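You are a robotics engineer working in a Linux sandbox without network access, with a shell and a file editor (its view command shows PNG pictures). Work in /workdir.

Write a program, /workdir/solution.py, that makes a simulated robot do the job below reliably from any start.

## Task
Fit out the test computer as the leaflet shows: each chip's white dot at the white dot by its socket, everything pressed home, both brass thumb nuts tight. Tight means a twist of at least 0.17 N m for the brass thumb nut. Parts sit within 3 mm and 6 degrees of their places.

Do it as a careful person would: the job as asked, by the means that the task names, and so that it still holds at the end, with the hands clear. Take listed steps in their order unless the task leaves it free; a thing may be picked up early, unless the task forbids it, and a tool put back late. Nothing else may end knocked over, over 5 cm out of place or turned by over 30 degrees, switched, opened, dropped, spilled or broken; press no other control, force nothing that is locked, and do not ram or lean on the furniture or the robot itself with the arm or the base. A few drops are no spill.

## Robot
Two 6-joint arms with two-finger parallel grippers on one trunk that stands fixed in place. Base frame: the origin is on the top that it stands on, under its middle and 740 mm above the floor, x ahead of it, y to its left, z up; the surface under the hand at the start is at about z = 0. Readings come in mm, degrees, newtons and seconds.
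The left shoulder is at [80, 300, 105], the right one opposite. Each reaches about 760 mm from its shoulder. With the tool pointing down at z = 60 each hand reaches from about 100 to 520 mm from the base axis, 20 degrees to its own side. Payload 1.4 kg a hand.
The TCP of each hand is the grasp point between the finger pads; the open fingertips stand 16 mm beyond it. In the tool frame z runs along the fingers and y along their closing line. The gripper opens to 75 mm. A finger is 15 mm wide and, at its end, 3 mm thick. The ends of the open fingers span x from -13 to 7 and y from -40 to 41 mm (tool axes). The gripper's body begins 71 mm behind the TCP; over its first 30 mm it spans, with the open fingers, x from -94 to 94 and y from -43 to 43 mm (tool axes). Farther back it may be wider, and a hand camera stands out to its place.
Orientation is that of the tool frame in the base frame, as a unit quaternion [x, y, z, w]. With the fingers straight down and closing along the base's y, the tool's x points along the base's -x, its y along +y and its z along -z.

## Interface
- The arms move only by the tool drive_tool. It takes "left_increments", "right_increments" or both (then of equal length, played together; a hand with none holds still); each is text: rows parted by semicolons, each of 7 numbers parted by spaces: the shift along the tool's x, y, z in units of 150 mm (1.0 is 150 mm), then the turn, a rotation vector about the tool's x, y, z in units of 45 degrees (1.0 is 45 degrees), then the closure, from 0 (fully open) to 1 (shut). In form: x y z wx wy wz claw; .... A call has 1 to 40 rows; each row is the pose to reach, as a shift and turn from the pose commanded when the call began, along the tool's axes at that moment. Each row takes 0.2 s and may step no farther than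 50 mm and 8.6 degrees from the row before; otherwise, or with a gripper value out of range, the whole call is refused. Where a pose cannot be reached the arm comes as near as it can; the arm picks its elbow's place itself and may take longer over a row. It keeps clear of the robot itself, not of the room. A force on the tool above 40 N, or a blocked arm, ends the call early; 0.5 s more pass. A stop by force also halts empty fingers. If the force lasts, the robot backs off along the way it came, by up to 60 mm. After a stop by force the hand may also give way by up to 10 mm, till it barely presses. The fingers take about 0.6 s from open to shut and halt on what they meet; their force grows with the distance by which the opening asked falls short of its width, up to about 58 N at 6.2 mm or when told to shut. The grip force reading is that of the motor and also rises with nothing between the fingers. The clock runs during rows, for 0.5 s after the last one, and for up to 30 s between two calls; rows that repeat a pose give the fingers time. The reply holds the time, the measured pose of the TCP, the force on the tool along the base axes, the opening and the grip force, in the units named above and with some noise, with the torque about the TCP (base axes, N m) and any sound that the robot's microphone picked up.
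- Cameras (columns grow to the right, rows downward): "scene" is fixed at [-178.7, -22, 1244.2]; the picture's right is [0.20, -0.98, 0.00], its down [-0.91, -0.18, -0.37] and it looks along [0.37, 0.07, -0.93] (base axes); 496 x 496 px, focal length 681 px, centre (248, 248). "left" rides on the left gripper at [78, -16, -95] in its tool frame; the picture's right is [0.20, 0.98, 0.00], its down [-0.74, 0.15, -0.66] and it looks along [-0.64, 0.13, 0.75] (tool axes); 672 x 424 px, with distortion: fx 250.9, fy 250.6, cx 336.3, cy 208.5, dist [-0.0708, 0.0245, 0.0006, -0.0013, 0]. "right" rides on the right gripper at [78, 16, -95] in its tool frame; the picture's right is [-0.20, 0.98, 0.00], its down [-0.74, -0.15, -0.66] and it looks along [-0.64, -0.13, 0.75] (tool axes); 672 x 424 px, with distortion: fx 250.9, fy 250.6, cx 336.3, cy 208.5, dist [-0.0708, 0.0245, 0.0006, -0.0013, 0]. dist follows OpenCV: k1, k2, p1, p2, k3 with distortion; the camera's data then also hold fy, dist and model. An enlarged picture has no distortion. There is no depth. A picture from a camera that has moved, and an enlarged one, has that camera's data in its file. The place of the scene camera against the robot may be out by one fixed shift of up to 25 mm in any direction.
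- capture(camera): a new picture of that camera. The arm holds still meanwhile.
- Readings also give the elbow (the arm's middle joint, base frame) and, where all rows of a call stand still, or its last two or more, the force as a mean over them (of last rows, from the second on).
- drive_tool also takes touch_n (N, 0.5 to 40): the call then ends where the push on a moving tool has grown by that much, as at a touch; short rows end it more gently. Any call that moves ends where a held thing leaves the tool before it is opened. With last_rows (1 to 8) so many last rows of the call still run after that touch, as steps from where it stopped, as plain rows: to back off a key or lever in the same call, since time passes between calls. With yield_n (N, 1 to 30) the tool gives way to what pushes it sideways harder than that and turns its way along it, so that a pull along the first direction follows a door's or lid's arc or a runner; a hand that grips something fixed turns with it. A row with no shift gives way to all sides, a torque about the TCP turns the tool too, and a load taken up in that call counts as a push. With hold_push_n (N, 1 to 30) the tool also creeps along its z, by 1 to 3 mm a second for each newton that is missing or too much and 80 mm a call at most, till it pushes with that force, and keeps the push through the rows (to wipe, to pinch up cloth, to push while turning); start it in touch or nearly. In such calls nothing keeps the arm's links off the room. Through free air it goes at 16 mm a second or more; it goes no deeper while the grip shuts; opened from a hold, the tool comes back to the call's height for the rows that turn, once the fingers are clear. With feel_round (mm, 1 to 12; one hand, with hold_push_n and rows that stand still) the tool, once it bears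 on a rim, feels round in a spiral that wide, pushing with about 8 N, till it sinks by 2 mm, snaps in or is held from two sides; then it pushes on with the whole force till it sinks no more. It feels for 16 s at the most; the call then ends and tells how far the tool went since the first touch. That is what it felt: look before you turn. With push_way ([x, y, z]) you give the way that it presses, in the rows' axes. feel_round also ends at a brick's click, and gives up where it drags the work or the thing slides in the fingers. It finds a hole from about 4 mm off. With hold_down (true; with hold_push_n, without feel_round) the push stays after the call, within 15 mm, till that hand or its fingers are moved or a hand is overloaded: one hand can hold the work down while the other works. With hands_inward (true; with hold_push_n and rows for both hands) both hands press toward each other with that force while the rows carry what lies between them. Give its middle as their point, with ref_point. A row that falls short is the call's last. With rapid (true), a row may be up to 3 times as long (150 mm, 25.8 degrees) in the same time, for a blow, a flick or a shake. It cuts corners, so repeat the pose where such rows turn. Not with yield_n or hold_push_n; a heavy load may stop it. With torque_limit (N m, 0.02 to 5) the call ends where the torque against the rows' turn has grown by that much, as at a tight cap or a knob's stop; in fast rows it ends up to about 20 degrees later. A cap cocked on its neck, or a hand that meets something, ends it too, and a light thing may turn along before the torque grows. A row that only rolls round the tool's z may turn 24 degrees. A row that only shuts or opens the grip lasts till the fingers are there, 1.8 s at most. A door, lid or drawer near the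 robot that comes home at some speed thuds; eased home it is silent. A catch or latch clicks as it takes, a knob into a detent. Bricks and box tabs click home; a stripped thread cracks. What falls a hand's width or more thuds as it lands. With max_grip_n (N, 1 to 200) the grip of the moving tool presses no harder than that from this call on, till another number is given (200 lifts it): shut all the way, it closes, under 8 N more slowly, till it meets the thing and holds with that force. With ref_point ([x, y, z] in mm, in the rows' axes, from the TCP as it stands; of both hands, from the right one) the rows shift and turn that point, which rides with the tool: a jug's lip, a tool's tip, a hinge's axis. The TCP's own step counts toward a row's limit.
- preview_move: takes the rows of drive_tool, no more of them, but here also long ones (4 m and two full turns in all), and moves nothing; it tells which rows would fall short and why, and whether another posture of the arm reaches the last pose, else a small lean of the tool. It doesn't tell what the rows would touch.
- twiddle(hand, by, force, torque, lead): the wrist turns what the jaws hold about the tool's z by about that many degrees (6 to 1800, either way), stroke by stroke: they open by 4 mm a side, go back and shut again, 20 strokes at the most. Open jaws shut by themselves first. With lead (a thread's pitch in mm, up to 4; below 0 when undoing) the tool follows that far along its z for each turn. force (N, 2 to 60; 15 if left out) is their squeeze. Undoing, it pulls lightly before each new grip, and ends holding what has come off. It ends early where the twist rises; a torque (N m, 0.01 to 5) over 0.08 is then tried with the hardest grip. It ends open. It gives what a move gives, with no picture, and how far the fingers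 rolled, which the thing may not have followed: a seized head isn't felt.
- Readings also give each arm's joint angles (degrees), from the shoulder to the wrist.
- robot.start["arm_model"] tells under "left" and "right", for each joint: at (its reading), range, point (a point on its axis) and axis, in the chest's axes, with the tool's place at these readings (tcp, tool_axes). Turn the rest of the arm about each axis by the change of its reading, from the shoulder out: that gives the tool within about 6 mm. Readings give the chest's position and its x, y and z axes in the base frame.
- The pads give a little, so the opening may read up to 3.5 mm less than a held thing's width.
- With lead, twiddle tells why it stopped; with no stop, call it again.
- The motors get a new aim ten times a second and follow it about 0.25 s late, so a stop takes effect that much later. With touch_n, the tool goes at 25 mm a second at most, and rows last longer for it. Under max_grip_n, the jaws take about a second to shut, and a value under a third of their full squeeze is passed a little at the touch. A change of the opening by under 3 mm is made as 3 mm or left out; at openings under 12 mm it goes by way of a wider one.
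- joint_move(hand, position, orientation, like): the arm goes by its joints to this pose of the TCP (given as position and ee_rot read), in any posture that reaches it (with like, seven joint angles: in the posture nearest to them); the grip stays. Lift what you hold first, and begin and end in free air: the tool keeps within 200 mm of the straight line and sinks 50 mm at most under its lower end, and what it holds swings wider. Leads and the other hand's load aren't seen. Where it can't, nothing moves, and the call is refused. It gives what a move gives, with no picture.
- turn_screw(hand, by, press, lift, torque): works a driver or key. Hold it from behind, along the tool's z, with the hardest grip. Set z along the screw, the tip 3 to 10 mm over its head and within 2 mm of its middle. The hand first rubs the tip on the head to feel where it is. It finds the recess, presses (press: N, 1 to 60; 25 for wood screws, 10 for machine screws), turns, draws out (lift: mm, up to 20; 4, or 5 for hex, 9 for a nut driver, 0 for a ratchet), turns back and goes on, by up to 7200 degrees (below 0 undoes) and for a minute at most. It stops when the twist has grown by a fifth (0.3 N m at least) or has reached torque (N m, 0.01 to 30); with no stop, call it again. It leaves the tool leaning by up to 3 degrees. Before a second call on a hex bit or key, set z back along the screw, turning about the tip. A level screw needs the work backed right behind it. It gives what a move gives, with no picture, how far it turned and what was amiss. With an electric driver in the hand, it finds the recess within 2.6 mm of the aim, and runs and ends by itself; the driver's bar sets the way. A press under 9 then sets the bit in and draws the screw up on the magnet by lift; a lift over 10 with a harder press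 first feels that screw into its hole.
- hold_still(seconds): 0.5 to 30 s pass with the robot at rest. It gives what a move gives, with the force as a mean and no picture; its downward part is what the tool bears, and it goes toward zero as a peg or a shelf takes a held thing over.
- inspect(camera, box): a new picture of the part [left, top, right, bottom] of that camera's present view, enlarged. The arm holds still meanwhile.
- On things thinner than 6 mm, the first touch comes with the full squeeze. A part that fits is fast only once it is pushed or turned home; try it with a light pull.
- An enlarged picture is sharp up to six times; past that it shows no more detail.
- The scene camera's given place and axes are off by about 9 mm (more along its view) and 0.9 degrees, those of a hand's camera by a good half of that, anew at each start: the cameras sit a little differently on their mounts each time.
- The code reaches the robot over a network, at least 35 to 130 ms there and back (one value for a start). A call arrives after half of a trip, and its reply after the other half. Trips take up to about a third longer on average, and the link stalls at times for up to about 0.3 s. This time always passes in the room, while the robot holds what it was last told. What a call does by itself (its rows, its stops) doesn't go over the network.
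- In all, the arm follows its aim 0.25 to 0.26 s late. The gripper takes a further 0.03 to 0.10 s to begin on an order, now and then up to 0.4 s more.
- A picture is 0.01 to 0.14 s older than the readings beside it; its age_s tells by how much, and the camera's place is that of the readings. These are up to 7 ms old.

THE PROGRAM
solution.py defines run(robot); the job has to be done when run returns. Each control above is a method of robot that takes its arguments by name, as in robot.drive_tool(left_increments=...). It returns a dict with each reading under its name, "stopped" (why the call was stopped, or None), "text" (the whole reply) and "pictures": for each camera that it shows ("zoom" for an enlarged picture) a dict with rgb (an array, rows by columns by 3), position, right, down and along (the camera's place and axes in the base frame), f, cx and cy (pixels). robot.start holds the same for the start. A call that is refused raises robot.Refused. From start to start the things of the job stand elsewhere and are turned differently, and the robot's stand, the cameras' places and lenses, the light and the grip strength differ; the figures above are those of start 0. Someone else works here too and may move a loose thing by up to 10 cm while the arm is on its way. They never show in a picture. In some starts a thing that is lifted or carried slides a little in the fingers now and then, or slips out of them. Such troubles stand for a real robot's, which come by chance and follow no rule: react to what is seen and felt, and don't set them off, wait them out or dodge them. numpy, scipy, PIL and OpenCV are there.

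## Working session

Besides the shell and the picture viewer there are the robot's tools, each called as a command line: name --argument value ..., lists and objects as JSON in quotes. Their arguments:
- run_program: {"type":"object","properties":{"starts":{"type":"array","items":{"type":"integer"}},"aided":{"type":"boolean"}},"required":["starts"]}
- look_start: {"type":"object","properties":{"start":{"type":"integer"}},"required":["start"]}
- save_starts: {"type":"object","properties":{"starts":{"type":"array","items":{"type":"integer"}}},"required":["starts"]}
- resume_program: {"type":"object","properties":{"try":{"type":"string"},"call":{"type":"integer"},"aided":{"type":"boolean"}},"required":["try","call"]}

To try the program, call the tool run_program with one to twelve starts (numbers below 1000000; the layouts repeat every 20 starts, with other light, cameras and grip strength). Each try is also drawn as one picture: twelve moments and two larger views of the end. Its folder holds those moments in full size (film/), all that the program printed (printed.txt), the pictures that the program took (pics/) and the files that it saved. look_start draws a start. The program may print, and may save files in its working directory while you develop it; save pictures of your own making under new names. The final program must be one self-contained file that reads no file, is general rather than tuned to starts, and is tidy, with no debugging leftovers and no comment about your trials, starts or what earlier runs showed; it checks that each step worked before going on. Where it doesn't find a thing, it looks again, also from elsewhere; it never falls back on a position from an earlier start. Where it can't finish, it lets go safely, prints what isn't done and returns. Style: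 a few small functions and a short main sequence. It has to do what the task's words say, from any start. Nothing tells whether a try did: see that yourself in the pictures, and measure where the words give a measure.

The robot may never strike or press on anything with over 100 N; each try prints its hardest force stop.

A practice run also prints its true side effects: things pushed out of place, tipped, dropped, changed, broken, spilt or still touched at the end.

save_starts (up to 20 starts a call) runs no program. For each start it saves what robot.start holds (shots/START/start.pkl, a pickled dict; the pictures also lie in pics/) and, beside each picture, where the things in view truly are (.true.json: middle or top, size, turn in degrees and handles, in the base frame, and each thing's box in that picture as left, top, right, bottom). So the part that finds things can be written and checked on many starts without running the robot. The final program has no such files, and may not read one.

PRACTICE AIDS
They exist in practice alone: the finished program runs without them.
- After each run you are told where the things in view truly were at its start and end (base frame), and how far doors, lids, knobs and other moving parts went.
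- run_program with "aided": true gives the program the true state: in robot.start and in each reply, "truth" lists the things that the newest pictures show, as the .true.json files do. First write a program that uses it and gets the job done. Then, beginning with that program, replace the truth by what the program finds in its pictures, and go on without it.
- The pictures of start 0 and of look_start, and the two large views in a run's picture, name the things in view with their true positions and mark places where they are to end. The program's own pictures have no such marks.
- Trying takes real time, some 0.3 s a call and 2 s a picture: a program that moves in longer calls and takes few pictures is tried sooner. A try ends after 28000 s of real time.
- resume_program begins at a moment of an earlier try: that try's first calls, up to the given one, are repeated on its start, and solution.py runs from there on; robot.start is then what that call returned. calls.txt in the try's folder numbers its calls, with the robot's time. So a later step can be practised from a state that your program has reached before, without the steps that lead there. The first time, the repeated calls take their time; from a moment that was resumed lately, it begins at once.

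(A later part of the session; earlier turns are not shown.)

```bash
cd /workdir && sed -n 1800,2116p solution.py
```

```text
            return True
        if sunk < 2 or kind is BAR:
            break
    return not arm.pull(kind.depth + 8) and sunk > 0.6 * kind.depth


def insert(cell, arm, seat):
    """Puts the held part into its seat. Where it lands on the rim, it is tried a little beside, and a little harder."""
    kind = arm.held.kind
    for attempt, nudge in enumerate(NUDGES):
        hover(cell, arm, seat)
        line_up(cell, arm, pose(arm.tool[:3, :2] @ nudge) @ raised(seat, kind.depth + 4.5))
        if push_in(cell, arm, seat, kind.push + 4 * (attempt > 0)):
            return
    raise Trouble(f"the {kind.name} does not go in")


def start_nut(cell, arm, seat):
    """Sets the held nut on its stud and gives it a first turn, till it stays there under a light pull."""
    nut, yaws = arm.held, np.arange(0, -91, -7.5)
    for nudge in (0, 0, 1.5, -1.5, 3, -3):
        hover(cell, arm, seat)
        line_up(cell, arm, seat @ flat(nudge, 0, NUT.depth + 4.5))
        tools = np.array([seat @ flat(nudge, 0, NUT.depth - 1, yaw) @ inv(nut.pose) @ arm.tool for yaw in yaws])
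        arm.slide((0, 0, NUT.depth - 1 - proud(nut, seat)), 2)
        arm.follow(tools, 4)
        arm.follow(raised(tools[-1:], 11))
        see_held(cell, arm, see_board(cell, arm, seat))
        if proud(nut, seat) < NUT.depth + 1:
            arm.follow(tools[-1:])
            return
        arm.follow(raised(tools[::-1], 11))
    raise Trouble("the thumb nut does not take")


def press_top(cell, arm, part, seat, force):
    """Presses on the middle of a part with the shut fingertips, if it can with the hand turned as it was to seat it."""
    top = np.array([0, 0, part.kind.height + 5])
    turns = np.array(list(itertools.product(range(0, 360, 30), range(-30, 31, 10))))
    tools = np.array([resting_on(tool, top) for tool in (inv(part.in_hand), *(grip_at(0, 0, 0, *turn) for turn in turns))])
    costs = np.r_[10 * cell.setbacks - 30, abs(turns[:, 1]) / 10]
    best = (costs + hurdle(arm, descent(arm, seat @ tools), cell.relief(part), 0)).argmin()
    tool = tools[best]
    arm.grip(0, 30)
    if best or norm(gap(arm.tool, seat @ tool)[:3]) > 45:
        cell.travel(arm, arm.inverse(raised(seat @ tool, 20)))
        see_board(cell, arm, seat)
    arm.settle(seat @ tool, tries=2)
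    arm.slide((0, 0, -9), 2)
    arm.press(force, carry(inv(tool), top))
    arm.slide((0, 0, 30))


def seated_pose(views, part, seat):
    """The pose that suits these views of a part at its seat best, and its score."""
    near, far = (fit_views(views, [Thing(part.shape, seat)], doubt, seat, tries, 0.9)
                 for doubt, tries in (((0.3,) * 6, 2), ((1.2, 1.2, 2, 2, 2, 2.5), 12)))
    found = near if near.score + 0.04 > far.score else far
    return found.motion @ seat, found.score


def astray(part, seat):
    """How far a corner of a part is off its seat, sideways."""
    return norm((corners_of(part) - corners_of(Thing(part.shape, seat)))[:, :2], axis=1).max()


def is_home(cell, arm, part, seat):
    """Whether a part is home in its seat, as seen from two places together, and from more where that is in doubt."""
    views = []
    for count in range(1, 6):
        picture = see_board(cell, arm, seat)
        views.append((picture, arm.hand(picture) + cell.things(part)))
        if count > 1:
            part.pose, score = seated_pose(views, part, seat)
            home = max(proud(part, seat), astray(part, seat) - 1) < part.kind.home
            if score > (0.65 - 0.06 * count if home else 1.35 - 0.2 * count):
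                part.pose = seat if home else part.pose
                return home
        cell.look_elsewhere(arm, carry(seat, (0, 0, part.kind.height / 2)), seat[:3, count % 2])
    raise Lost(part)


def press_home(cell, part, seat):
    """Presses a part that has a flat top once more, and sees that it is home. One that is not is left to be taken out again."""
    for force in (28, 32) if part.kind in (*CHIPS, SINK) else (0,):
        if force:
            press_top(cell, part.arm, part, seat, force)
        if is_home(cell, part.arm, part, seat):
            return
        if astray(part, seat) > 2:
            break
    part.placed = False
    raise Trouble(f"the {part.kind.name} is not home")


def tighten(arm, tools, idle):
    """Turns through these poses with the full grip, a little at a time. Tells whether the twist has risen enough."""
    arm.grip(0)
    twists = []
    for first in range(0, len(tools) - 2, 2):
        arm.follow(tools[first:first + 3], 1)
        twists.append(arm.twist - idle)
        if arm.width < 0.8 * NUT.width:
            break
        if twists[-1] > 0.24 or sum(twist > 0.15 for twist in twists) > 2:
            return True
    return False


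def strokes(cell, nut, seat):
    """The arm that turns a nut on its stud best, and the tool's poses on the seated nut through one clockwise stroke."""
    relief, options = cell.relief(nut), []
    for arm, tilt in itertools.product(cell.arms, (0, -12, 12, -24, 24)):
        tools = np.array([seat @ grip_at(0, 0, 4, yaw, tilt) for yaw in np.arange(0, -720, -7.5)])
        costs = hurdle(arm, np.stack([tools, raised(tools, 8)], 1), relief, NUT.width + 11)
        options += [(costs[first:first + size].mean() + 40 / size + abs(tilt) / 8, arm, tools[first:first + size])
                    for first in range(48) for size in (9, 13, 17, 21, 25, 29)]
    cost, arm, tools = min(options, key=lambda option: option[0])
    if cost == np.inf:
        raise Trouble("there is no room to turn the thumb nut")
    return arm, tools


def see_nut(cell, arm, nut, seat):
    """How far a nut has yet to go down its stud."""
    picture, nut.pose = see_board(cell, arm, seat), raised(seat, np.clip(proud(nut, seat), 0, NUT.depth - 1.5))
    found = fit(picture, [nut], arm.hand(picture) + cell.things(nut), (0.3, 0.3, 1.5, 0.3, 0.3, 0.1), tries=6)
    if found.score < 0.25:
        raise Lost(nut)
    nut.pose = found.motion @ nut.pose
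    return max(proud(nut, seat), 0)


def screw_on(cell, nut, seat):
    """Runs a nut that is on its stud down with light strokes, and tightens it till the twist has risen in two grips."""
    (arm, tools), heights, idle, tight = strokes(cell, nut, seat), [], [], 0
    cell.take_up(arm)
    arm.grip(NUT.width + 11)
    cell.travel(arm, arm.inverse(raised(tools[0], 22)))
    while tight < 2:
        if len(idle) * len(tools) > 550:
            raise Trouble("the thumb nut does not get tight")
        if idle:
            arm.follow(raised(tools[::-1], heights[-1]))
        heights.append(see_nut(cell, arm, nut, seat))
        arm.settle(raised(tools[0], heights[-1]), tries=2)
        if norm(gap(arm.tool, raised(tools[0], heights[-1]))[:3] * (1, 1, 0.7)) > 5:
            raise Trouble("the fingers do not get round the thumb nut")
        if len(idle) < 2 or 1 < heights[-1] < heights[-4:][0] - 0.4:
            arm.grip(0, 15)
            arm.follow(raised(tools, heights[-1]), 1)
        else:
            tight += tighten(arm, raised(tools, heights[-1]), np.median(idle))
        idle.append(arm.twist)
        arm.grip(NUT.width + 11)
    arm.slide((0, 0, 25))


# ---------------------------------------------------------------- the job

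def set_up(cell):
    score, cell.board.pose = find_board(cell.scene, [], (300, 100), 450, (10, 10, 0.3, 0.1, 0.1, 4))
    if score < 0.2:
        cell.scene = Picture(cell.robot.capture(camera="scene")["pictures"]["scene"])
        score, cell.board.pose = find_board(cell.scene, [], (300, 100), 450, (10, 10, 0.3, 0.1, 0.1, 4))
    if cell.board.pose is None:
        raise Trouble("the board is not in sight")
    for arm in cell.arms:
        cell.calibrate(arm)
    cell.take_up(cell.arms[0])
    survey(cell, lambda: not missing(cell), cell.board.pose[:3, 3])


def fetch(cell, kind, place):
    """Gets a part of this kind into the hand that can seat it, and gives it its place, as turned to suit the grip."""
    for _ in range(6):
        move = choose(cell, kind, cell.board.pose @ place)
        turned = inv(cell.board.pose) @ move.goal
        (pick if move.width else drag)(cell, move)
        if move.direct:
            if move.part.kind is LYING_FUSE:
                stand_up(cell, move.arm, cell.board.pose @ turned, lean(move.hold))
            move.part.place = turned
            return
        if move.width:
            put_down(cell, move.arm, move.goal)
    raise Trouble(f"the {kind.name} can't be brought to its seat")


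def bound_for(part, place):
    return part.place is not None and norm(gap(part.place, place)[:3]) < 1


def put_in(cell, kind, place):
    """Gets a part of this kind into its seat and lets it go. One that is in the hand for this seat is used."""
    if cell.active.held and not bound_for(cell.active.held, place):
        set_aside(cell, cell.active)
    if not cell.active.held:
        fetch(cell, kind, place)
    arm, part = cell.active, cell.active.held
    (start_nut if kind is NUT else insert)(cell, arm, cell.board.pose @ part.place)
    let_go(arm)
    part.holder, part.placed = cell.board, True
    arm.slide((0, 0, 25))
    return part


def go_back(cell, place):
    """Takes the hand back to a part that has been let go at this place, if there is one."""
    for part in cell.parts:
        if part.placed and bound_for(part, place):
            seat = cell.board.pose @ part.place
            cell.take_up(part.arm)
            cell.travel(part.arm, part.arm.inverse(raised(seat, 30) @ inv(part.in_hand)))
            see_board(cell, part.arm, seat)
            return part


def needs_regrip(cell, place):
    """Whether there is little room at this place for a hand that holds a fuse by its sides, and none stands ready to be taken by its faces."""
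    holds = np.array([grip_at(0, 0, FUSE.bite, turn, tilt) for turn in FUSE.turns for tilt in range(-30, 31, 5)])
    ways = np.array([raised(cell.board.pose @ place, height) for height in (0, 9, 20)]) @ holds[:, None]
    room = max((hurdle(arm, ways, cell.relief(), FUSE.width + 6) < 4).sum() for arm in cell.arms)
    return room < 5 and not any(part.kind is FUSE for part in cell.parts)


def fit_part(cell, kind, place):
    part = go_back(cell, place) or put_in(cell, kind, place)
    seat = cell.board.pose @ part.place
    (screw_on if kind is NUT else press_home)(cell, part, seat)
    part.home, arm = True, cell.active
    if norm(gap(seat, arm.drift @ seat)[:2]) > 5:
        arm.drift = cell.shift(cell.board, inv(arm.drift)) @ arm.drift
    return part


def set_aside(cell, arm):
    """Puts the held part down on the table. One that can't stand there is forgotten."""
    part, relief = arm.held, cell.relief()
    tipped = [pose(turn=(0, tip, 0)) for tip in ((-90, 90, -45, 45, 0) if part.kind is FUSE else (0,))]
    places = np.array([flat(*place, yaw) @ raised(tip, -carry(tip, part.kind.skin)[:, 2].min())
                       for place in free_places(cell, arm)[:20] for yaw in range(0, 360, 30) for tip in tipped])
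    costs = hurdle(arm, np.array([raised(places, height) for height in (0, 14)]).swapaxes(0, 1) @ inv(part.in_hand), relief, arm.width + 12)
    put_down(cell, arm, places[costs.argmin()])
    if part.kind in (FUSE, MEMORY, *CARDS):
        cell.parts.remove(part)


def find_board_again(cell, arm):
    for _ in range(6):
        cell.look_elsewhere(arm, cell.board.pose[:3, 3], (0, 0, 1), (300, 380))
        if relocate_board(cell, arm, arm.look(corners_of(cell.board, 120))):
            return
    raise Trouble("the board is not in sight")


def left_at_seat(cell, gone):
    """Whether this is a part that stands upright in a slot and was lost right over its seat, so that it may be in it."""
    return (isinstance(gone, Part) and gone.place is not None and norm(gap(gone.pose, cell.board.pose @ gone.place)[:2]) < 60
            and (gone.kind in (MEMORY, *CARDS) or (gone.kind is FUSE and gone.holder is None)))


def recover(cell, trouble):
    """Backs off, frees the hand unless it is worth another try, and looks for whatever is no longer where it was."""
    arm, gone = cell.active, getattr(trouble, "thing", None)
    around = arm.tool[:3, 3]
    if not arm.held:
        arm.grip(max(arm.width, 12) + 10)
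    back_off(arm, 25)
    arm.anchor()
    arm.lag = np.zeros(6)
    if gone is cell.board:
        find_board_again(cell, arm)
    elif left_at_seat(cell, gone):
        gone.holder, gone.placed = cell.board, True
    elif not (arm.held and arm.held.kind in (MEMORY, *CARDS)):
        if arm.held:
            set_aside(cell, arm)
        look_for(cell, gone, around)


def do_step(cell, kind, place):
    trouble = None
    for cell.setbacks in range(9):
        try:
            if trouble:
                recover(cell, trouble)
            if place is FUSE_PLACES[0] and needs_regrip(cell, place):
                fit_part(cell, kind, FUSE_PLACES[1]).home = False
            return fit_part(cell, kind, place)
        except cell.troubles as caught:
            trouble = caught
    raise Trouble(f"the {kind.name} can't be fitted ({trouble})")


def stand_back(cell):
    arm = cell.active
    with contextlib.suppress(*cell.troubles):
        if arm.held:
            set_aside(cell, arm)
    with contextlib.suppress(*cell.troubles):
        arm.grip(max(arm.width, 30))
        cell.park(arm)


def run(robot):
    cell, left = Cell(robot), list(SEATS)
    try:
        set_up(cell)
        while left:
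            do_step(cell, *left[0])
            left.pop(0)
        print("Done: every part is home and both thumb nuts are tight.")
    except cell.troubles as trouble:
        print(f"Stopped: {trouble}. Not fitted: {', '.join(kind.name for kind, _ in left)}.")
    if cell.board.pose is not None:
        stand_back(cell)
```

run_program --starts '[200,201,202,203,204,205,206,207,208,209,210,212]' --aided false

```text
start 200: the program ran to its end; ended at 2259 s after 1090 calls; force stops 0; side effects: none; picture: runs/082_start200/film.png
truly, at the start (base frame, mm): card clamp bar middle [471.0, 128.0, 4.0], turned -160.0 degrees; processor chip middle [260.0, 240.0, 16.0], turned -68.0 degrees; video chip middle [328.0, 312.0, 16.0], turned 112.0 degrees; test rom chip middle [232.0, 308.0, 16.0], turned 112.0 degrees; test rom chip middle [276.0, 319.0, 16.0], turned -68.0 degrees; clock chip middle [338.0, 227.0, 9.0], turned 161.0 degrees; heat sink middle [466.0, 234.0, 6.0], turned -108.0 degrees; blade fuse middle [135.0, 266.0, 3.0], turned -176.0 degrees; blade fuse middle [367.0, 178.0, 3.0], turned -164.0 degrees; memory module middle [184.0, -258.0, 20.0], turned -79.0 degrees; memory module middle [211.0, -252.0, 20.0], turned -79.0 degrees; memory module middle [239.0, -247.0, 20.0], turned -79.0 degrees; memory module middle [266.0, -242.0, 20.0], turned -79.0 degrees; blue plug-in card middle [335.0, -229.0, 41.0], turned -79.0 degrees; yellow plug-in card middle [368.0, -222.0, 41.0], turned -79.0 degrees; red plug-in card middle [301.0, -235.0, 41.0], turned -79.0 degrees
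truly, at the end (base frame, mm): card clamp bar middle [362.0, 85.0, 90.0], turned -90.0 degrees; processor chip middle [277.0, 118.0, 20.0], turned -90.0 degrees; video chip middle [277.0, 46.0, 20.0], turned -90.0 degrees; test rom chip middle [277.0, -67.0, 20.0], turned -89.0 degrees; test rom chip middle [277.0, -16.0, 20.0], turned -90.0 degrees; clock chip middle [237.0, 122.0, 23.0], turned -90.0 degrees; heat sink middle [277.0, 46.0, 29.0], turned -90.0 degrees; blade fuse middle [239.0, 14.0, 27.0], turned -90.0 degrees; blade fuse middle [239.0, 56.0, 27.0], turned -90.0 degrees; memory module middle [328.0, -38.0, 29.0], turned -90.0 degrees; memory module middle [352.0, -38.0, 29.0], turned -90.0 degrees; memory module middle [376.0, -38.0, 29.0], turned -90.0 degrees; memory module middle [400.0, -38.0, 29.0], turned -90.0 degrees; blue plug-in card middle [334.0, 85.0, 52.0], turned -90.0 degrees; yellow plug-in card middle [360.0, 85.0, 52.0], turned -90.0 degrees; red plug-in card middle [386.0, 85.0, 52.0], turned -90.0 degrees
Done: every part is home and both thumb nuts are tight.

start 201: the program ran to its end; ended at 1653 s after 892 calls; force stops 1, the hardest at 40 N; side effects: none; picture: runs/082_start201/film.png
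truly, at the start (base frame, mm): card clamp bar middle [478.0, 422.0, 4.0], turned 16.0 degrees; processor chip middle [226.0, 520.0, 16.0], turned -89.0 degrees; video chip middle [315.0, 562.0, 16.0], turned 91.0 degrees; test rom chip middle [225.0, 594.0, 16.0], turned 91.0 degrees; test rom chip middle [270.0, 588.0, 16.0], turned -89.0 degrees; clock chip middle [271.0, 520.0, 18.0], turned -89.0 degrees; heat sink middle [453.0, 664.0, 6.0], turned -21.0 degrees; blade fuse middle [290.0, 693.0, 3.0], turned 10.0 degrees; blade fuse middle [359.0, 486.0, 6.0], turned 92.0 degrees; memory module middle [157.0, 103.0, 20.0], turned -97.0 degrees; memory module middle [185.0, 100.0, 20.0], turned -97.0 degrees; memory module middle [212.0, 97.0, 20.0], turned -97.0 degrees; memory module middle [240.0, 94.0, 20.0], turned -97.0 degrees; blue plug-in card middle [309.0, 86.0, 41.0], turned -97.0 degrees; yellow plug-in card middle [343.0, 82.0, 41.0], turned -97.0 degrees; red plug-in card middle [276.0, 90.0, 41.0], turned -97.0 degrees
truly, at the end (base frame, mm): card clamp bar middle [478.0, 422.0, 4.0], turned 16.0 degrees; video chip middle [277.0, 346.0, 20.0], turned -90.0 degrees; test rom chip middle [277.0, 284.0, 20.0], turned -90.0 degrees; test rom chip middle [277.0, 233.0, 20.0], turned -90.0 degrees; clock chip middle [237.0, 422.0, 23.0], turned -90.0 degrees; heat sink middle [453.0, 664.0, 6.0], turned -21.0 degrees; blade fuse middle [373.0, 482.0, 12.0], turned 87.0 degrees; memory module middle [157.0, 103.0, 20.0], turned -97.0 degrees; memory module middle [185.0, 100.0, 20.0], turned -97.0 degrees; memory module middle [212.0, 97.0, 20.0], turned -97.0 degrees; memory module middle [240.0, 94.0, 20.0], turned -97.0 degrees; blue plug-in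 card middle [309.0, 86.0, 41.0], turned -97.0 degrees; yellow plug-in card middle [343.0, 82.0, 41.0], turned -97.0 degrees; red plug-in card middle [276.0, 90.0, 41.0], turned -97.0 degrees; brass thumb nut middle [476.0, 271.0, 7.0], turned 2.0 degrees; brass thumb nut middle [402.0, 107.0, 7.0], turned 174.0 degrees
Stopped: the fuse can't be fitted (the fuse is not where it was). Not fitted: fuse, heat sink, memory module, memory module, memory module, memory module, red card, yellow card, blue card, clamp bar, thumb nut, thumb nut.

start 202: the program ran to its end; ended at 1858 s after 959 calls; force stops 1, the hardest at 40 N; side effects: none; picture: runs/082_start202/film.png
truly, at the start (base frame, mm): card clamp bar middle [479.0, 227.0, 4.0], turned -16.0 degrees; processor chip middle [255.0, 386.0, 16.0], turned -83.0 degrees; video chip middle [340.0, 438.0, 16.0], turned 97.0 degrees; test rom chip middle [246.0, 459.0, 16.0], turned 97.0 degrees; test rom chip middle [292.0, 458.0, 16.0], turned -83.0 degrees; clock chip middle [300.0, 390.0, 18.0], turned -83.0 degrees; heat sink middle [81.0, 447.0, 6.0], turned 29.0 degrees; blade fuse middle [146.0, 128.0, 3.0], turned 146.0 degrees; blade fuse middle [358.0, 357.0, 3.0], turned 45.0 degrees; memory module middle [158.0, -41.0, 20.0], turned -96.0 degrees; memory module middle [186.0, -44.0, 20.0], turned -96.0 degrees; memory module middle [214.0, -47.0, 20.0], turned -96.0 degrees; memory module middle [242.0, -50.0, 20.0], turned -96.0 degrees; blue plug-in card middle [311.0, -57.0, 41.0], turned -96.0 degrees; yellow plug-in card middle [345.0, -61.0, 41.0], turned -96.0 degrees; red plug-in card middle [277.0, -54.0, 41.0], turned -96.0 degrees
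truly, at the end (base frame, mm): card clamp bar middle [361.0, 236.0, 90.0], turned -90.0 degrees; processor chip middle [277.0, 268.0, 20.0], turned -90.0 degrees; video chip middle [277.0, 196.0, 20.0], turned -90.0 degrees; test rom chip middle [277.0, 134.0, 20.0], turned -90.0 degrees; test rom chip middle [277.0, 83.0, 20.0], turned -90.0 degrees; clock chip middle [237.0, 272.0, 23.0], turned -90.0 degrees; heat sink middle [277.0, 196.0, 29.0], turned -90.0 degrees; blade fuse middle [239.0, 164.0, 27.0], turned -90.0 degrees; blade fuse middle [239.0, 206.0, 27.0], turned 90.0 degrees; memory module middle [400.0, 112.0, 29.0], turned -90.0 degrees; memory module middle [376.0, 112.0, 29.0], turned -90.0 degrees; memory module middle [352.0, 112.0, 29.0], turned -90.0 degrees; memory module middle [328.0, 112.0, 29.0], turned -90.0 degrees; blue plug-in card middle [334.0, 235.0, 52.0], turned -90.0 degrees; yellow plug-in card middle [360.0, 235.0, 52.0], turned -90.0 degrees; red plug-in card middle [386.0, 235.0, 52.0], turned -90.0 degrees
Done: every part is home and both thumb nuts are tight.

start 203: the program ran to its end; ended at 2154 s after 1063 calls; force stops 0; side effects: none; picture: runs/082_start203/film.png
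truly, at the start (base frame, mm): card clamp bar middle [488.0, 53.0, 4.0], turned 132.0 degrees; processor chip middle [203.0, 541.0, 16.0], turned -102.0 degrees; video chip middle [299.0, 563.0, 16.0], turned 78.0 degrees; test rom chip middle [217.0, 614.0, 16.0], turned 78.0 degrees; test rom chip middle [260.0, 598.0, 16.0], turned -102.0 degrees; clock chip middle [246.0, 531.0, 18.0], turned -102.0 degrees; heat sink middle [456.0, 429.0, 6.0], turned -64.0 degrees; blade fuse middle [165.0, 352.0, 3.0], turned -64.0 degrees; blade fuse middle [437.0, 571.0, 3.0], turned -161.0 degrees; memory module middle [164.0, 63.0, 20.0], turned -83.0 degrees; memory module middle [191.0, 67.0, 20.0], turned -83.0 degrees; memory module middle [219.0, 70.0, 20.0], turned -83.0 degrees; memory module middle [247.0, 74.0, 20.0], turned -83.0 degrees; blue plug-in card middle [316.0, 83.0, 41.0], turned -83.0 degrees; yellow plug-in card middle [350.0, 87.0, 41.0], turned -83.0 degrees; red plug-in card middle [282.0, 79.0, 41.0], turned -83.0 degrees
truly, at the end (base frame, mm): card clamp bar middle [361.0, 386.0, 90.0], turned 90.0 degrees; processor chip middle [277.0, 418.0, 20.0], turned -90.0 degrees; video chip middle [277.0, 346.0, 20.0], turned -90.0 degrees; test rom chip middle [277.0, 233.0, 20.0], turned -90.0 degrees; test rom chip middle [277.0, 284.0, 20.0], turned -90.0 degrees; clock chip middle [237.0, 422.0, 23.0], turned -90.0 degrees; heat sink middle [277.0, 346.0, 29.0], turned 90.0 degrees; blade fuse middle [239.0, 315.0, 27.0], turned -90.0 degrees; blade fuse middle [239.0, 356.0, 27.0], turned -90.0 degrees; memory module middle [376.0, 263.0, 29.0], turned -90.0 degrees; memory module middle [400.0, 263.0, 29.0], turned -90.0 degrees;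 memory module middle [352.0, 263.0, 29.0], turned -90.0 degrees; memory module middle [328.0, 263.0, 29.0], turned -90.0 degrees; blue plug-in card middle [334.0, 385.0, 52.0], turned -90.0 degrees; yellow plug-in card middle [360.0, 385.0, 52.0], turned -90.0 degrees; red plug-in card middle [386.0, 385.0, 52.0], turned -90.0 degrees
Done: every part is home and both thumb nuts are tight.

start 204: the program ran to its end; ended at 2372 s after 1159 calls; force stops 1, the hardest at 40 N; side effects: none; picture: runs/082_start204/film.png
truly, at the start (base frame, mm): card clamp bar middle [463.0, 92.0, 4.0], turned 8.0 degrees; processor chip middle [235.0, 256.0, 16.0], turned -101.0 degrees; video chip middle [331.0, 280.0, 16.0], turned 79.0 degrees; test rom chip middle [249.0, 329.0, 16.0], turned 79.0 degrees; test rom chip middle [292.0, 314.0, 16.0], turned -101.0 degrees; clock chip middle [279.0, 247.0, 18.0], turned -101.0 degrees; heat sink middle [532.0, 330.0, 6.0], turned -73.0 degrees; blade fuse middle [467.0, 247.0, 3.0], turned 121.0 degrees; blade fuse middle [155.0, 254.0, 3.0], turned -51.0 degrees; memory module middle [189.0, -211.0, 20.0], turned -85.0 degrees; memory module middle [217.0, -209.0, 20.0], turned -85.0 degrees; memory module middle [245.0, -207.0, 20.0], turned -85.0 degrees; memory module middle [273.0, -204.0, 20.0], turned -85.0 degrees; blue plug-in card middle [342.0, -199.0, 41.0], turned -85.0 degrees; yellow plug-in card middle [376.0, -196.0, 41.0], turned -85.0 degrees; red plug-in card middle [308.0, -201.0, 41.0], turned -85.0 degrees
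truly, at the end (base frame, mm): card clamp bar middle [362.0, 85.0, 90.0], turned 90.0 degrees; processor chip middle [278.0, 118.0, 20.0], turned -90.0 degrees; video chip middle [277.0, 46.0, 20.0], turned -90.0 degrees; test rom chip middle [277.0, -16.0, 20.0], turned -90.0 degrees; test rom chip middle [277.0, -67.0, 20.0], turned -90.0 degrees; clock chip middle [238.0, 122.0, 23.0], turned -90.0 degrees; heat sink middle [277.0, 46.0, 29.0], turned -90.0 degrees; blade fuse middle [239.0, 56.0, 27.0], turned 90.0 degrees; blade fuse middle [239.0, 14.0, 27.0], turned -90.0 degrees; memory module middle [328.0, -38.0, 29.0], turned -90.0 degrees; memory module middle [352.0, -38.0, 29.0], turned -90.0 degrees; memory module middle [376.0, -38.0, 29.0], turned -90.0 degrees; memory module middle [400.0, -38.0, 29.0], turned -90.0 degrees; blue plug-in card middle [334.0, 85.0, 52.0], turned -90.0 degrees; yellow plug-in card middle [360.0, 85.0, 52.0], turned -90.0 degrees; red plug-in card middle [386.0, 85.0, 52.0], turned -90.0 degrees
Done: every part is home and both thumb nuts are tight.

start 205: the program ran to its end; ended at 2219 s after 1082 calls; force stops 0; side effects: none; picture: runs/082_start205/film.png
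truly, at the start (base frame, mm): card clamp bar middle [464.0, 65.0, 4.0], turned -12.0 degrees; processor chip middle [233.0, 273.0, 16.0], turned -97.0 degrees; video chip middle [328.0, 302.0, 16.0], turned 83.0 degrees; test rom chip middle [243.0, 346.0, 16.0], turned 83.0 degrees; test rom chip middle [287.0, 334.0, 16.0], turned -97.0 degrees; clock chip middle [278.0, 266.0, 18.0], turned -97.0 degrees; heat sink middle [487.0, 285.0, 6.0], turned -128.0 degrees; blade fuse middle [489.0, 213.0, 3.0], turned 84.0 degrees; blade fuse middle [86.0, 84.0, 3.0], turned 151.0 degrees; memory module middle [269.0, -258.0, 20.0], turned -74.0 degrees; memory module middle [295.0, -251.0, 20.0], turned -74.0 degrees; memory module middle [322.0, -243.0, 20.0], turned -74.0 degrees; memory module middle [349.0, -235.0, 20.0], turned -74.0 degrees; blue plug-in card middle [416.0, -216.0, 41.0], turned -74.0 degrees; yellow plug-in card middle [449.0, -206.0, 41.0], turned -74.0 degrees; red plug-in card middle [384.0, -225.0, 41.0], turned -74.0 degrees
truly, at the end (base frame, mm): card clamp bar middle [360.0, 85.0, 90.0], turned 90.0 degrees; processor chip middle [277.0, 118.0, 20.0], turned -90.0 degrees; video chip middle [277.0, 46.0, 20.0], turned -90.0 degrees; test rom chip middle [277.0, -67.0, 20.0], turned -90.0 degrees; test rom chip middle [277.0, -16.0, 20.0], turned -90.0 degrees; clock chip middle [237.0, 122.0, 22.0], turned -90.0 degrees; heat sink middle [277.0, 46.0, 29.0], turned 90.0 degrees; blade fuse middle [239.0, 14.0, 27.0], turned 90.0 degrees; blade fuse middle [239.0, 56.0, 27.0], turned -90.0 degrees; memory module middle [328.0, -37.0, 29.0], turned -90.0 degrees; memory module middle [352.0, -37.0, 29.0], turned -90.0 degrees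; memory module middle [400.0, -37.0, 29.0], turned -90.0 degrees; memory module middle [376.0, -37.0, 29.0], turned -90.0 degrees; blue plug-in card middle [334.0, 85.0, 52.0], turned -90.0 degrees; yellow plug-in card middle [360.0, 85.0, 52.0], turned -90.0 degrees; red plug-in card middle [386.0, 85.0, 52.0], turned -90.0 degrees
Done: every part is home and both thumb nuts are tight.

start 206: the program ran to its end; ended at 2115 s after 1017 calls; force stops 0; side effects: none; picture: runs/082_start206/film.png
truly, at the start (base frame, mm): card clamp bar middle [451.0, 63.0, 4.0], turned 2.0 degrees; processor chip middle [203.0, 226.0, 16.0], turned -93.0 degrees; video chip middle [295.0, 262.0, 16.0], turned 87.0 degrees; test rom chip middle [207.0, 300.0, 16.0], turned 87.0 degrees; test rom chip middle [251.0, 290.0, 16.0], turned -93.0 degrees; clock chip middle [248.0, 222.0, 18.0], turned -93.0 degrees; heat sink middle [459.0, 330.0, 6.0], turned 49.0 degrees; blade fuse middle [147.0, 27.0, 3.0], turned 143.0 degrees; blade fuse middle [151.0, 112.0, 3.0], turned 65.0 degrees; memory module middle [146.0, -208.0, 20.0], turned -89.0 degrees; memory module middle [174.0, -208.0, 20.0], turned -89.0 degrees; memory module middle [202.0, -208.0, 20.0], turned -89.0 degrees; memory module middle [230.0, -208.0, 20.0], turned -89.0 degrees; blue plug-in card middle [300.0, -207.0, 41.0], turned -89.0 degrees; yellow plug-in card middle [334.0, -207.0, 41.0], turned -89.0 degrees; red plug-in card middle [266.0, -207.0, 41.0], turned -89.0 degrees
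truly, at the end (base frame, mm): card clamp bar middle [362.0, 85.0, 90.0], turned 90.0 degrees; processor chip middle [277.0, 118.0, 20.0], turned -90.0 degrees; test rom chip middle [277.0, -67.0, 20.0], turned -90.0 degrees; test rom chip middle [277.0, -16.0, 20.0], turned -90.0 degrees; clock chip middle [237.0, 122.0, 23.0], turned -89.0 degrees; heat sink middle [277.0, 46.0, 29.0], turned -90.0 degrees; blade fuse middle [239.0, 14.0, 27.0], turned -90.0 degrees; blade fuse middle [239.0, 56.0, 27.0], turned 90.0 degrees; memory module middle [328.0, -38.0, 29.0], turned -90.0 degrees; memory module middle [352.0, -38.0, 29.0], turned -90.0 degrees; memory module middle [376.0, -38.0, 29.0], turned -90.0 degrees; memory module middle [400.0, -38.0, 29.0], turned -90.0 degrees; blue plug-in card middle [334.0, 85.0, 52.0], turned -90.0 degrees; yellow plug-in card middle [360.0, 85.0, 52.0], turned -90.0 degrees; red plug-in card middle [386.0, 85.0, 52.0], turned -90.0 degrees; brass thumb nut middle [410.0, 85.0, 101.0], turned -70.0 degrees
Done: every part is home and both thumb nuts are tight.

start 207: the program ran to its end; ended at 2286 s after 1107 calls; force stops 0; side effects: none; picture: runs/082_start207/film.png
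truly, at the start (base frame, mm): card clamp bar middle [471.0, 41.0, 4.0], turned -23.0 degrees; processor chip middle [243.0, 260.0, 16.0], turned -87.0 degrees; video chip middle [331.0, 305.0, 16.0], turned 93.0 degrees; test rom chip middle [240.0, 334.0, 16.0], turned 93.0 degrees; test rom chip middle [285.0, 329.0, 16.0], turned -87.0 degrees; clock chip middle [312.0, 244.0, 19.0], turned 154.0 degrees; heat sink middle [475.0, 259.0, 6.0], turned 94.0 degrees; blade fuse middle [180.0, 313.0, 3.0], turned -113.0 degrees; blade fuse middle [92.0, 89.0, 3.0], turned 68.0 degrees; memory module middle [202.0, -192.0, 20.0], turned -98.0 degrees; memory module middle [230.0, -195.0, 20.0], turned -98.0 degrees; memory module middle [257.0, -199.0, 20.0], turned -98.0 degrees; memory module middle [285.0, -203.0, 20.0], turned -98.0 degrees; blue plug-in card middle [354.0, -212.0, 41.0], turned -98.0 degrees; yellow plug-in card middle [388.0, -217.0, 41.0], turned -98.0 degrees; red plug-in card middle [321.0, -208.0, 41.0], turned -98.0 degrees
truly, at the end (base frame, mm): card clamp bar middle [361.0, 85.0, 90.0], turned 90.0 degrees; processor chip middle [277.0, 118.0, 20.0], turned -90.0 degrees; video chip middle [277.0, 46.0, 20.0], turned -90.0 degrees; test rom chip middle [277.0, -67.0, 20.0], turned -90.0 degrees; test rom chip middle [277.0, -16.0, 20.0], turned -90.0 degrees; clock chip middle [237.0, 122.0, 23.0], turned -90.0 degrees; heat sink middle [277.0, 46.0, 29.0], turned -90.0 degrees; blade fuse middle [239.0, 14.0, 27.0], turned -90.0 degrees; blade fuse middle [239.0, 56.0, 27.0], turned -90.0 degrees; memory module middle [328.0, -38.0, 29.0], turned -90.0 degrees; memory module middle [352.0, -38.0, 29.0], turned -90.0 degrees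; memory module middle [376.0, -38.0, 29.0], turned -90.0 degrees; memory module middle [400.0, -38.0, 29.0], turned -90.0 degrees; blue plug-in card middle [334.0, 85.0, 52.0], turned -90.0 degrees; yellow plug-in card middle [360.0, 85.0, 52.0], turned -90.0 degrees; red plug-in card middle [386.0, 85.0, 52.0], turned -90.0 degrees
Done: every part is home and both thumb nuts are tight.

start 208: the program ran to its end; ended at 2152 s after 1103 calls; force stops 0; side effects: none; picture: runs/082_start208/film.png
truly, at the start (base frame, mm): card clamp bar middle [472.0, 277.0, 4.0], turned 11.0 degrees; processor chip middle [240.0, 422.0, 16.0], turned -90.0 degrees; video chip middle [330.0, 463.0, 16.0], turned 90.0 degrees; test rom chip middle [240.0, 496.0, 16.0], turned 90.0 degrees; test rom chip middle [285.0, 489.0, 16.0], turned -90.0 degrees; clock chip middle [305.0, 407.0, 12.0], turned 106.0 degrees; heat sink middle [463.0, 471.0, 6.0], turned -91.0 degrees; blade fuse middle [328.0, 574.0, 3.0], turned -137.0 degrees; blade fuse middle [273.0, 568.0, 3.0], turned 95.0 degrees; memory module middle [218.0, -53.0, 20.0], turned -76.0 degrees; memory module middle [245.0, -46.0, 20.0], turned -76.0 degrees; memory module middle [272.0, -40.0, 20.0], turned -76.0 degrees; memory module middle [300.0, -33.0, 20.0], turned -76.0 degrees; blue plug-in card middle [367.0, -17.0, 41.0], turned -76.0 degrees; yellow plug-in card middle [400.0, -9.0, 41.0], turned -76.0 degrees; red plug-in card middle [334.0, -25.0, 41.0], turned -76.0 degrees
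truly, at the end (base frame, mm): card clamp bar middle [361.0, 286.0, 90.0], turned 90.0 degrees; processor chip middle [277.0, 318.0, 20.0], turned -90.0 degrees; test rom chip middle [277.0, 184.0, 20.0], turned -90.0 degrees; test rom chip middle [277.0, 133.0, 20.0], turned -90.0 degrees; clock chip middle [237.0, 322.0, 23.0], turned -90.0 degrees; heat sink middle [277.0, 246.0, 29.0], turned -90.0 degrees; blade fuse middle [239.0, 257.0, 27.0], turned 90.0 degrees; blade fuse middle [239.0, 214.0, 27.0], turned 90.0 degrees; memory module middle [400.0, 163.0, 29.0], turned -90.0 degrees; memory module middle [376.0, 163.0, 29.0], turned -90.0 degrees; memory module middle [352.0, 163.0, 29.0], turned -90.0 degrees; memory module middle [328.0, 163.0, 29.0], turned -90.0 degrees; blue plug-in card middle [334.0, 286.0, 52.0], turned -90.0 degrees; yellow plug-in card middle [360.0, 286.0, 52.0], turned -90.0 degrees; red plug-in card middle [386.0, 286.0, 52.0], turned -90.0 degrees; brass thumb nut middle [410.0, 286.0, 101.0], turned -78.0 degrees
Done: every part is home and both thumb nuts are tight.

start 209: the program ran to its end; ended at 2160 s after 1064 calls; force stops 0; side effects: none; picture: runs/082_start209/film.png
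truly, at the start (base frame, mm): card clamp bar middle [466.0, 159.0, 4.0], turned 174.0 degrees; processor chip middle [240.0, 222.0, 16.0], turned -90.0 degrees; video chip middle [330.0, 263.0, 16.0], turned 90.0 degrees; test rom chip middle [240.0, 296.0, 16.0], turned 90.0 degrees; test rom chip middle [285.0, 289.0, 16.0], turned -90.0 degrees; clock chip middle [285.0, 221.0, 18.0], turned -90.0 degrees; heat sink middle [340.0, 380.0, 6.0], turned 10.0 degrees; blade fuse middle [363.0, 181.0, 3.0], turned -69.0 degrees; memory module middle [180.0, -194.0, 20.0], turned -102.0 degrees; memory module middle [208.0, -200.0, 20.0], turned -102.0 degrees; memory module middle [235.0, -206.0, 20.0], turned -102.0 degrees; memory module middle [262.0, -211.0, 20.0], turned -102.0 degrees; blue plug-in card middle [331.0, -225.0, 41.0], turned -102.0 degrees; yellow plug-in card middle [364.0, -232.0, 41.0], turned -102.0 degrees; red plug-in card middle [297.0, -219.0, 41.0], turned -102.0 degrees; brass thumb nut middle [456.0, -41.0, 7.0], turned 53.0 degrees
truly, at the end (base frame, mm): card clamp bar middle [361.0, 84.0, 90.0], turned -90.0 degrees; processor chip middle [277.0, 118.0, 20.0], turned -90.0 degrees; video chip middle [277.0, 46.0, 20.0], turned -90.0 degrees; test rom chip middle [277.0, -67.0, 20.0], turned -89.0 degrees; test rom chip middle [277.0, -16.0, 20.0], turned -90.0 degrees; clock chip middle [237.0, 122.0, 22.0], turned -89.0 degrees; heat sink middle [277.0, 46.0, 29.0], turned -90.0 degrees; blade fuse middle [239.0, 56.0, 27.0], turned 90.0 degrees; blade fuse middle [239.0, 14.0, 27.0], turned -90.0 degrees; memory module middle [328.0, -38.0, 29.0], turned -90.0 degrees; memory module middle [352.0, -38.0, 29.0], turned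 -90.0 degrees; memory module middle [376.0, -38.0, 29.0], turned -90.0 degrees; memory module middle [400.0, -38.0, 29.0], turned -90.0 degrees; blue plug-in card middle [334.0, 85.0, 52.0], turned -90.0 degrees; yellow plug-in card middle [360.0, 85.0, 52.0], turned -90.0 degrees; red plug-in card middle [386.0, 85.0, 52.0], turned -90.0 degrees
Done: every part is home and both thumb nuts are tight.

start 210: the program ran to its end; ended at 2323 s after 1203 calls; force stops 0; side effects: none; picture: runs/082_start210/film.png
truly, at the start (base frame, mm): card clamp bar middle [467.0, 375.0, 4.0], turned 6.0 degrees; processor chip middle [123.0, 545.0, 16.0], turned -96.0 degrees; video chip middle [217.0, 575.0, 16.0], turned 84.0 degrees; test rom chip middle [131.0, 618.0, 16.0], turned 84.0 degrees; test rom chip middle [175.0, 606.0, 16.0], turned -96.0 degrees; clock chip middle [168.0, 539.0, 18.0], turned -96.0 degrees; heat sink middle [132.0, 379.0, 6.0], turned 172.0 degrees; blade fuse middle [134.0, 691.0, 3.0], turned -45.0 degrees; blade fuse middle [227.0, 492.0, 4.0], turned -166.0 degrees; memory module middle [181.0, 64.0, 20.0], turned -86.0 degrees; memory module middle [209.0, 66.0, 20.0], turned -86.0 degrees; memory module middle [237.0, 68.0, 20.0], turned -86.0 degrees; memory module middle [265.0, 71.0, 20.0], turned -86.0 degrees; blue plug-in card middle [334.0, 76.0, 41.0], turned -86.0 degrees; yellow plug-in card middle [368.0, 78.0, 41.0], turned -86.0 degrees; red plug-in card middle [301.0, 73.0, 41.0], turned -86.0 degrees
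truly, at the end (base frame, mm): card clamp bar middle [362.0, 385.0, 90.0], turned -90.0 degrees; processor chip middle [277.0, 418.0, 20.0], turned -90.0 degrees; video chip middle [277.0, 346.0, 20.0], turned -91.0 degrees; test rom chip middle [277.0, 284.0, 20.0], turned -90.0 degrees; clock chip middle [237.0, 422.0, 23.0], turned -90.0 degrees; heat sink middle [277.0, 346.0, 29.0], turned -90.0 degrees; blade fuse middle [239.0, 314.0, 27.0], turned -90.0 degrees; blade fuse middle [239.0, 356.0, 27.0], turned 90.0 degrees; memory module middle [375.0, 262.0, 29.0], turned -90.0 degrees; memory module middle [351.0, 262.0, 29.0], turned -90.0 degrees; memory module middle [327.0, 262.0, 29.0], turned -90.0 degrees; blue plug-in card middle [334.0, 385.0, 52.0], turned -90.0 degrees; yellow plug-in card middle [360.0, 385.0, 52.0], turned -90.0 degrees; red plug-in card middle [386.0, 385.0, 52.0], turned -90.0 degrees; brass thumb nut middle [410.0, 384.0, 101.0], turned -54.0 degrees; brass thumb nut middle [312.0, 385.0, 101.0], turned -153.0 degrees
Done: every part is home and both thumb nuts are tight.

start 212: the program ran to its end; ended at 2277 s after 1122 calls; force stops 0; side effects: none; picture: runs/082_start212/film.png
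truly, at the start (base frame, mm): card clamp bar middle [469.0, 103.0, 4.0], turned 22.0 degrees; processor chip middle [257.0, 223.0, 16.0], turned -89.0 degrees; video chip middle [346.0, 266.0, 16.0], turned 91.0 degrees; test rom chip middle [255.0, 297.0, 16.0], turned 91.0 degrees; test rom chip middle [300.0, 291.0, 16.0], turned -89.0 degrees; clock chip middle [302.0, 223.0, 18.0], turned -89.0 degrees; heat sink middle [365.0, 380.0, 6.0], turned -166.0 degrees; blade fuse middle [395.0, 259.0, 9.0], turned 137.0 degrees; blade fuse middle [296.0, 362.0, 3.0], turned 15.0 degrees; memory module middle [228.0, -255.0, 20.0], turned -83.0 degrees; memory module middle [256.0, -251.0, 20.0], turned -83.0 degrees; memory module middle [284.0, -248.0, 20.0], turned -83.0 degrees; memory module middle [311.0, -245.0, 20.0], turned -83.0 degrees; blue plug-in card middle [381.0, -236.0, 41.0], turned -83.0 degrees; yellow plug-in card middle [414.0, -232.0, 41.0], turned -83.0 degrees; red plug-in card middle [347.0, -240.0, 41.0], turned -83.0 degrees
truly, at the end (base frame, mm): card clamp bar middle [361.0, 85.0, 90.0], turned 90.0 degrees; processor chip middle [277.0, 119.0, 20.0], turned -90.0 degrees; video chip middle [277.0, 47.0, 20.0], turned -90.0 degrees; test rom chip middle [277.0, -66.0, 20.0], turned -89.0 degrees; test rom chip middle [277.0, -15.0, 20.0], turned -90.0 degrees; clock chip middle [237.0, 123.0, 23.0], turned -89.0 degrees; heat sink middle [277.0, 47.0, 29.0], turned 90.0 degrees; blade fuse middle [239.0, 14.0, 27.0], turned 90.0 degrees; blade fuse middle [239.0, 56.0, 27.0], turned 90.0 degrees; memory module middle [328.0, -37.0, 29.0], turned -90.0 degrees; memory module middle [352.0, -37.0, 29.0], turned -90.0 degrees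; memory module middle [376.0, -37.0, 29.0], turned -90.0 degrees; memory module middle [400.0, -37.0, 29.0], turned -90.0 degrees; blue plug-in card middle [334.0, 86.0, 52.0], turned -90.0 degrees; yellow plug-in card middle [360.0, 86.0, 52.0], turned -90.0 degrees; red plug-in card middle [386.0, 86.0, 52.0], turned -90.0 degrees
Done: every part is home and both thumb nuts are tight.
```

```bash
cd /workdir && ls runs/082_start201 && ls runs/082_start201/pics | wc -l && sed -n 1,5p runs/082_start201/calls.txt | cut -c1-250 && grep -n -i "stop\|blocked\|thud" runs/082_start201/calls.txt | cut -c1-250 | head -30; cat dev.py | head -120
```

```text
calls.txt
film
film.png
pics
printed.txt
solution.py
896
1 3.5 s drive_tool
2 8.1 s drive_tool
3 9.8 s drive_tool
4 9.9 s inspect
5 10.3 s inspect
"""development harness: wraps the robot, logs every fit"""
import core, io, traceback
from core import *
G=core.__dict__
def shape_names():
    return _shape_names()
@functools.cache
def _shape_names():
    N={}
    for k,v in G.items():
        if isinstance(v,(Shape,G.get('Kind',Shape))): N[id(v)]=(k,)
        if hasattr(v,'shape') and isinstance(v.shape,Shape): N[id(v.shape)]=(k,'shape')
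        if k in('FINGERS','CARDS','COVER'):
            for kk,vv in (enumerate(v.values()) if k=='COVER' else v.items() if isinstance(v,dict) else enumerate(v)):
                N[id(vv)]=(k,'[]',kk)
                if hasattr(vv,'shape'): N[id(vv.shape)]=(k,'[]s',kk)
    return N
class Pk(pickle.Pickler):
    def __init__(s,f): super().__init__(f); s.N=shape_names()
    def persistent_id(s,o):
        if isinstance(o,Robot): return ('robot',)
        if type(o).__name__=='Picture' and not getattr(o,'_raw',0): return ('pic',getattr(o,'call',0),getattr(o,'cam','left'),o.pose,o.given,getattr(o,'tint',1.0))
        return s.N.get(id(o))
class Un(pickle.Unpickler):
    def __init__(s,f,run,robot=None): super().__init__(f); s.run=run; s.robot=robot; s.cache={}
    def persistent_load(s,p):
        if p[0]=='robot': return s.robot
        if p[0]=='pic': return LazyPic(s.run,*p[1:]) if s.robot is None else LazyPic(s.run,*p[1:]).get()
        v=G[p[0]]
        if p[0]=='COVER': v=list(v.values())
        return v if len(p)==1 else v.shape if p[1]=='shape' else v[p[2]] if p[1]=='[]' else v[p[2]].shape
@functools.cache
def pic_index(run): return [(f[:-5]+'.png',json.load(open(f))) for f in sorted(glob.glob(f'{run}/pics/*_*.json')) if 'true' not in f]
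def pic_file(run,cam,given,call):
    if not call:
        f=f'{run}/pics/000_{cam}.png'
        return f if os.path.exists(f) else sorted(glob.glob(f"/workdir/runs/*_start{run.split('_start')[1]}/pics/000_{cam}.png"))[0]
    L=[(f,d) for f,d in pic_index(run) if f.endswith(cam+'.png') and abs(np.array(d['position'])-given[:3,3]).max()<.01 and abs(np.array(d['along'])-given[:3,2]).max()<2e-4]
    if isinstance(call,tuple): L=[(f,d) for f,d in L if (d['f'],d['cx'],d['cy'],d.get('age_s'))==call[1:]]
    if not L:
        for other in sorted(glob.glob(f"/workdir/runs/*_start{run.split('_start')[1]}"))[::-1]:
            if os.path.basename(other)<os.path.basename(run): return pic_file(other,cam,given,call)
    return L[0][0]
class LazyPic:
    def __init__(s,*a): s.a=a; s.call=a[1]
    def get(s):
        run,call,cam,P,given,tint=s.a; f=pic_file(run,cam,given,call)
        d=json.load(open(f[:-4]+'.json')); d['rgb']=cv2.imread(f)[...,::-1].copy(); p=Picture(d,tint); p.pose,p.given=P,given; p.call,p.cam,p.tint=call,cam,tint; return p
def dump(o,f):
    with open(f,'wb') as h: Pk(h).dump(o)
def undump(run,f,robot=None): return Un(open(f'{run}/{f}','rb'),run,robot).load()
class Robot:
    def __init__(s,r): s.r=r; s.start=r.start; s.Refused=r.Refused; s.n=0; s.p=0; s.t=0; s.real=0; s.truth=r.start.get('truth')
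    def __getattr__(s,name):
        def call(**kw):
            t=time.time(); s.n+=1; s.p+=1+(name=='inspect'); o=getattr(s.r,name)(**kw); s.real+=time.time()-t; s.t=o.get('t',s.t); s.last=o
            for c,p in o.get('pictures',{}).items(): p['call'],p['cam']=(s.n,p['f'],p['cx'],p['cy'],p.get('age_s')),c
            if o.get('truth'): s.truth=o['truth']
            if o.get('stopped') or 'out of reach' in o.get('text','') or (name in ('twiddle',) or 'feel_round' in kw) or any(w in o.get('text','') for w in ('ound','crack','thud')):
                log('  REPLY',name,{k:v for k,v in kw.items() if 'incr' not in k},'|',o.get('stopped'),'|',' / '.join(l for l in o['text'].split('\n') if not any(l.strip().startswith(w) for w in SKIP))[:420])
            return o
        return call
SKIP=('t:','left_','right_','chest','stopped')
ROBOT=[None]; FITS=[]
def log(*a): R=ROBOT[0]; out('%4d %6.0f'%(R.n,R.t) if R else '',*a)
G['log']=log
_init=Picture.__init__
def init(s,data,tint=1.0):
    _init(s,data,tint); s.given=s.pose; s.call=data.get('call',0); s.cam=data.get('cam','scene' if data['rgb'].shape[1]==496 else 'left'); s.tint=tint
Picture.__init__=init
_fit=fit
def name_of(t): return getattr(getattr(t,'kind',None),'name',None) or (shape_names().get(id(t.shape)) or ('?',))[0]
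def fit(picture,things,others,doubt,frame=None,tries=1,enough=0.75):
    t=time.time(); f=_fit(picture,things,others,doubt,frame,tries,enough)
    if ROBOT[0] and not (sys._getframe(1).f_code.co_name=='find_stock' and f.score<0.5):
        cp=lambda L:[Thing(x.shape,x.pose.copy()) for x in L]
        FITS.append(dict(pic=picture,things=cp(things),others=cp(others),doubt=doubt,frame=frame,tries=tries,enough=enough,motion=f.motion,score=f.score,count=f.count,name=name_of(things[0]),by=sys._getframe(1).f_code.co_name))
        log('   fit#%d'%(len(FITS)-1),FITS[-1]['by'],FITS[-1]['name'],'%.2f n=%d'%(f.score,f.count),gap(things[0].pose,f.motion@things[0].pose).round(1),'%.1fs'%(time.time()-t))
        FITS[-1]['pic']=light(picture)
    return f
_seated=seated_pose; SEATED=[]
def seated_pose(views,part,seat):
    r=_seated(views,part,seat)
    if ROBOT[0]:
        cp=lambda L:[Thing(x.shape,x.pose.copy()) for x in L]
        if len(views)==2: SEATED.append(None)
        SEATED[-1]=([(light(p),cp(o)) for p,o in views],part.kind,seat,r,truth(part.kind.name.split()[0].lower()))
        FITS.append(dict(pic=light(views[-1][0]),things=[Thing(part.shape,seat)],others=cp(views[-1][1]),doubt=None,frame=None,tries=0,enough=0,motion=r[0]@inv(seat),score=r[1],count=0,name=part.kind.name,by='seated'))
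        log('   fit#%d'%(len(FITS)-1),'seated',len(SEATED)-1)
    return r
G['seated_pose']=seated_pose
def log_views(views,part,f):
    if ROBOT[0]:
        cp=lambda L:[Thing(x.shape,x.pose.copy()) for x in L]
        for p,o in views:
            FITS.append(dict(pic=light(p),things=cp([part]),others=cp(o),doubt=None,frame=None,tries=0,enough=0,motion=f.motion,score=f.score,count=f.count,name=part.kind.name,by='joint'))
            log('   fit#%d'%(len(FITS)-1),'joint %.2f n=%d'%(f.score,f.count))
G['log_views']=log_views
def light(p):
    q=Picture.__new__(Picture); q.__dict__={k:v for k,v in p.__dict__.items() if k not in('log','rgb')}; return q
G['fit']=fit
CELL=[None]; _cinit=Cell.__init__
def cinit(s,*a): _cinit(s,*a); CELL[0]=s
Cell.__init__=cinit
_route=route
def route(arm,goal,relief,load=None):
    try: return _route(arm,goal,relief,load)
    except Trouble: log('NO ROUTE',arm.side,arm.joints+arm.offsets,goal); raise
G['route']=route
DRIVES=[]; _drive=Arm.drive
def drive(s,path,**kw):
    ok=_drive(s,path,**kw); DRIVES.append(dict(n=ROBOT[0].n,side=s.side,told=s.inverse(s.told),joints=s.joints,force=s.force,torque=np.array(s.reply[s.side+'_wrist_torque']),kw=kw,ok=ok,offsets=s.offsets.copy())); held_truth(s); return ok
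Arm.drive=drive
LASTH=[None]
def held_truth(a):
    p=a.held
    if not p or not ROBOT[0].truth: LASTH[0]=None; return
    P=a.forward(a.joints+a.offsets); c=carry(P@p.in_hand,(p.kind.shape.bounds[:,0].min(0)+p.kind.shape.bounds[:,1].max(0))/2)
    T=[t for t in ROBOT[0].truth if p.kind.name.split()[0].lower() in t['name'] and norm(t['centre']-c)<40 and 'holder' not in t['name'] and 'rack' not in t['name']]
    if T:
```

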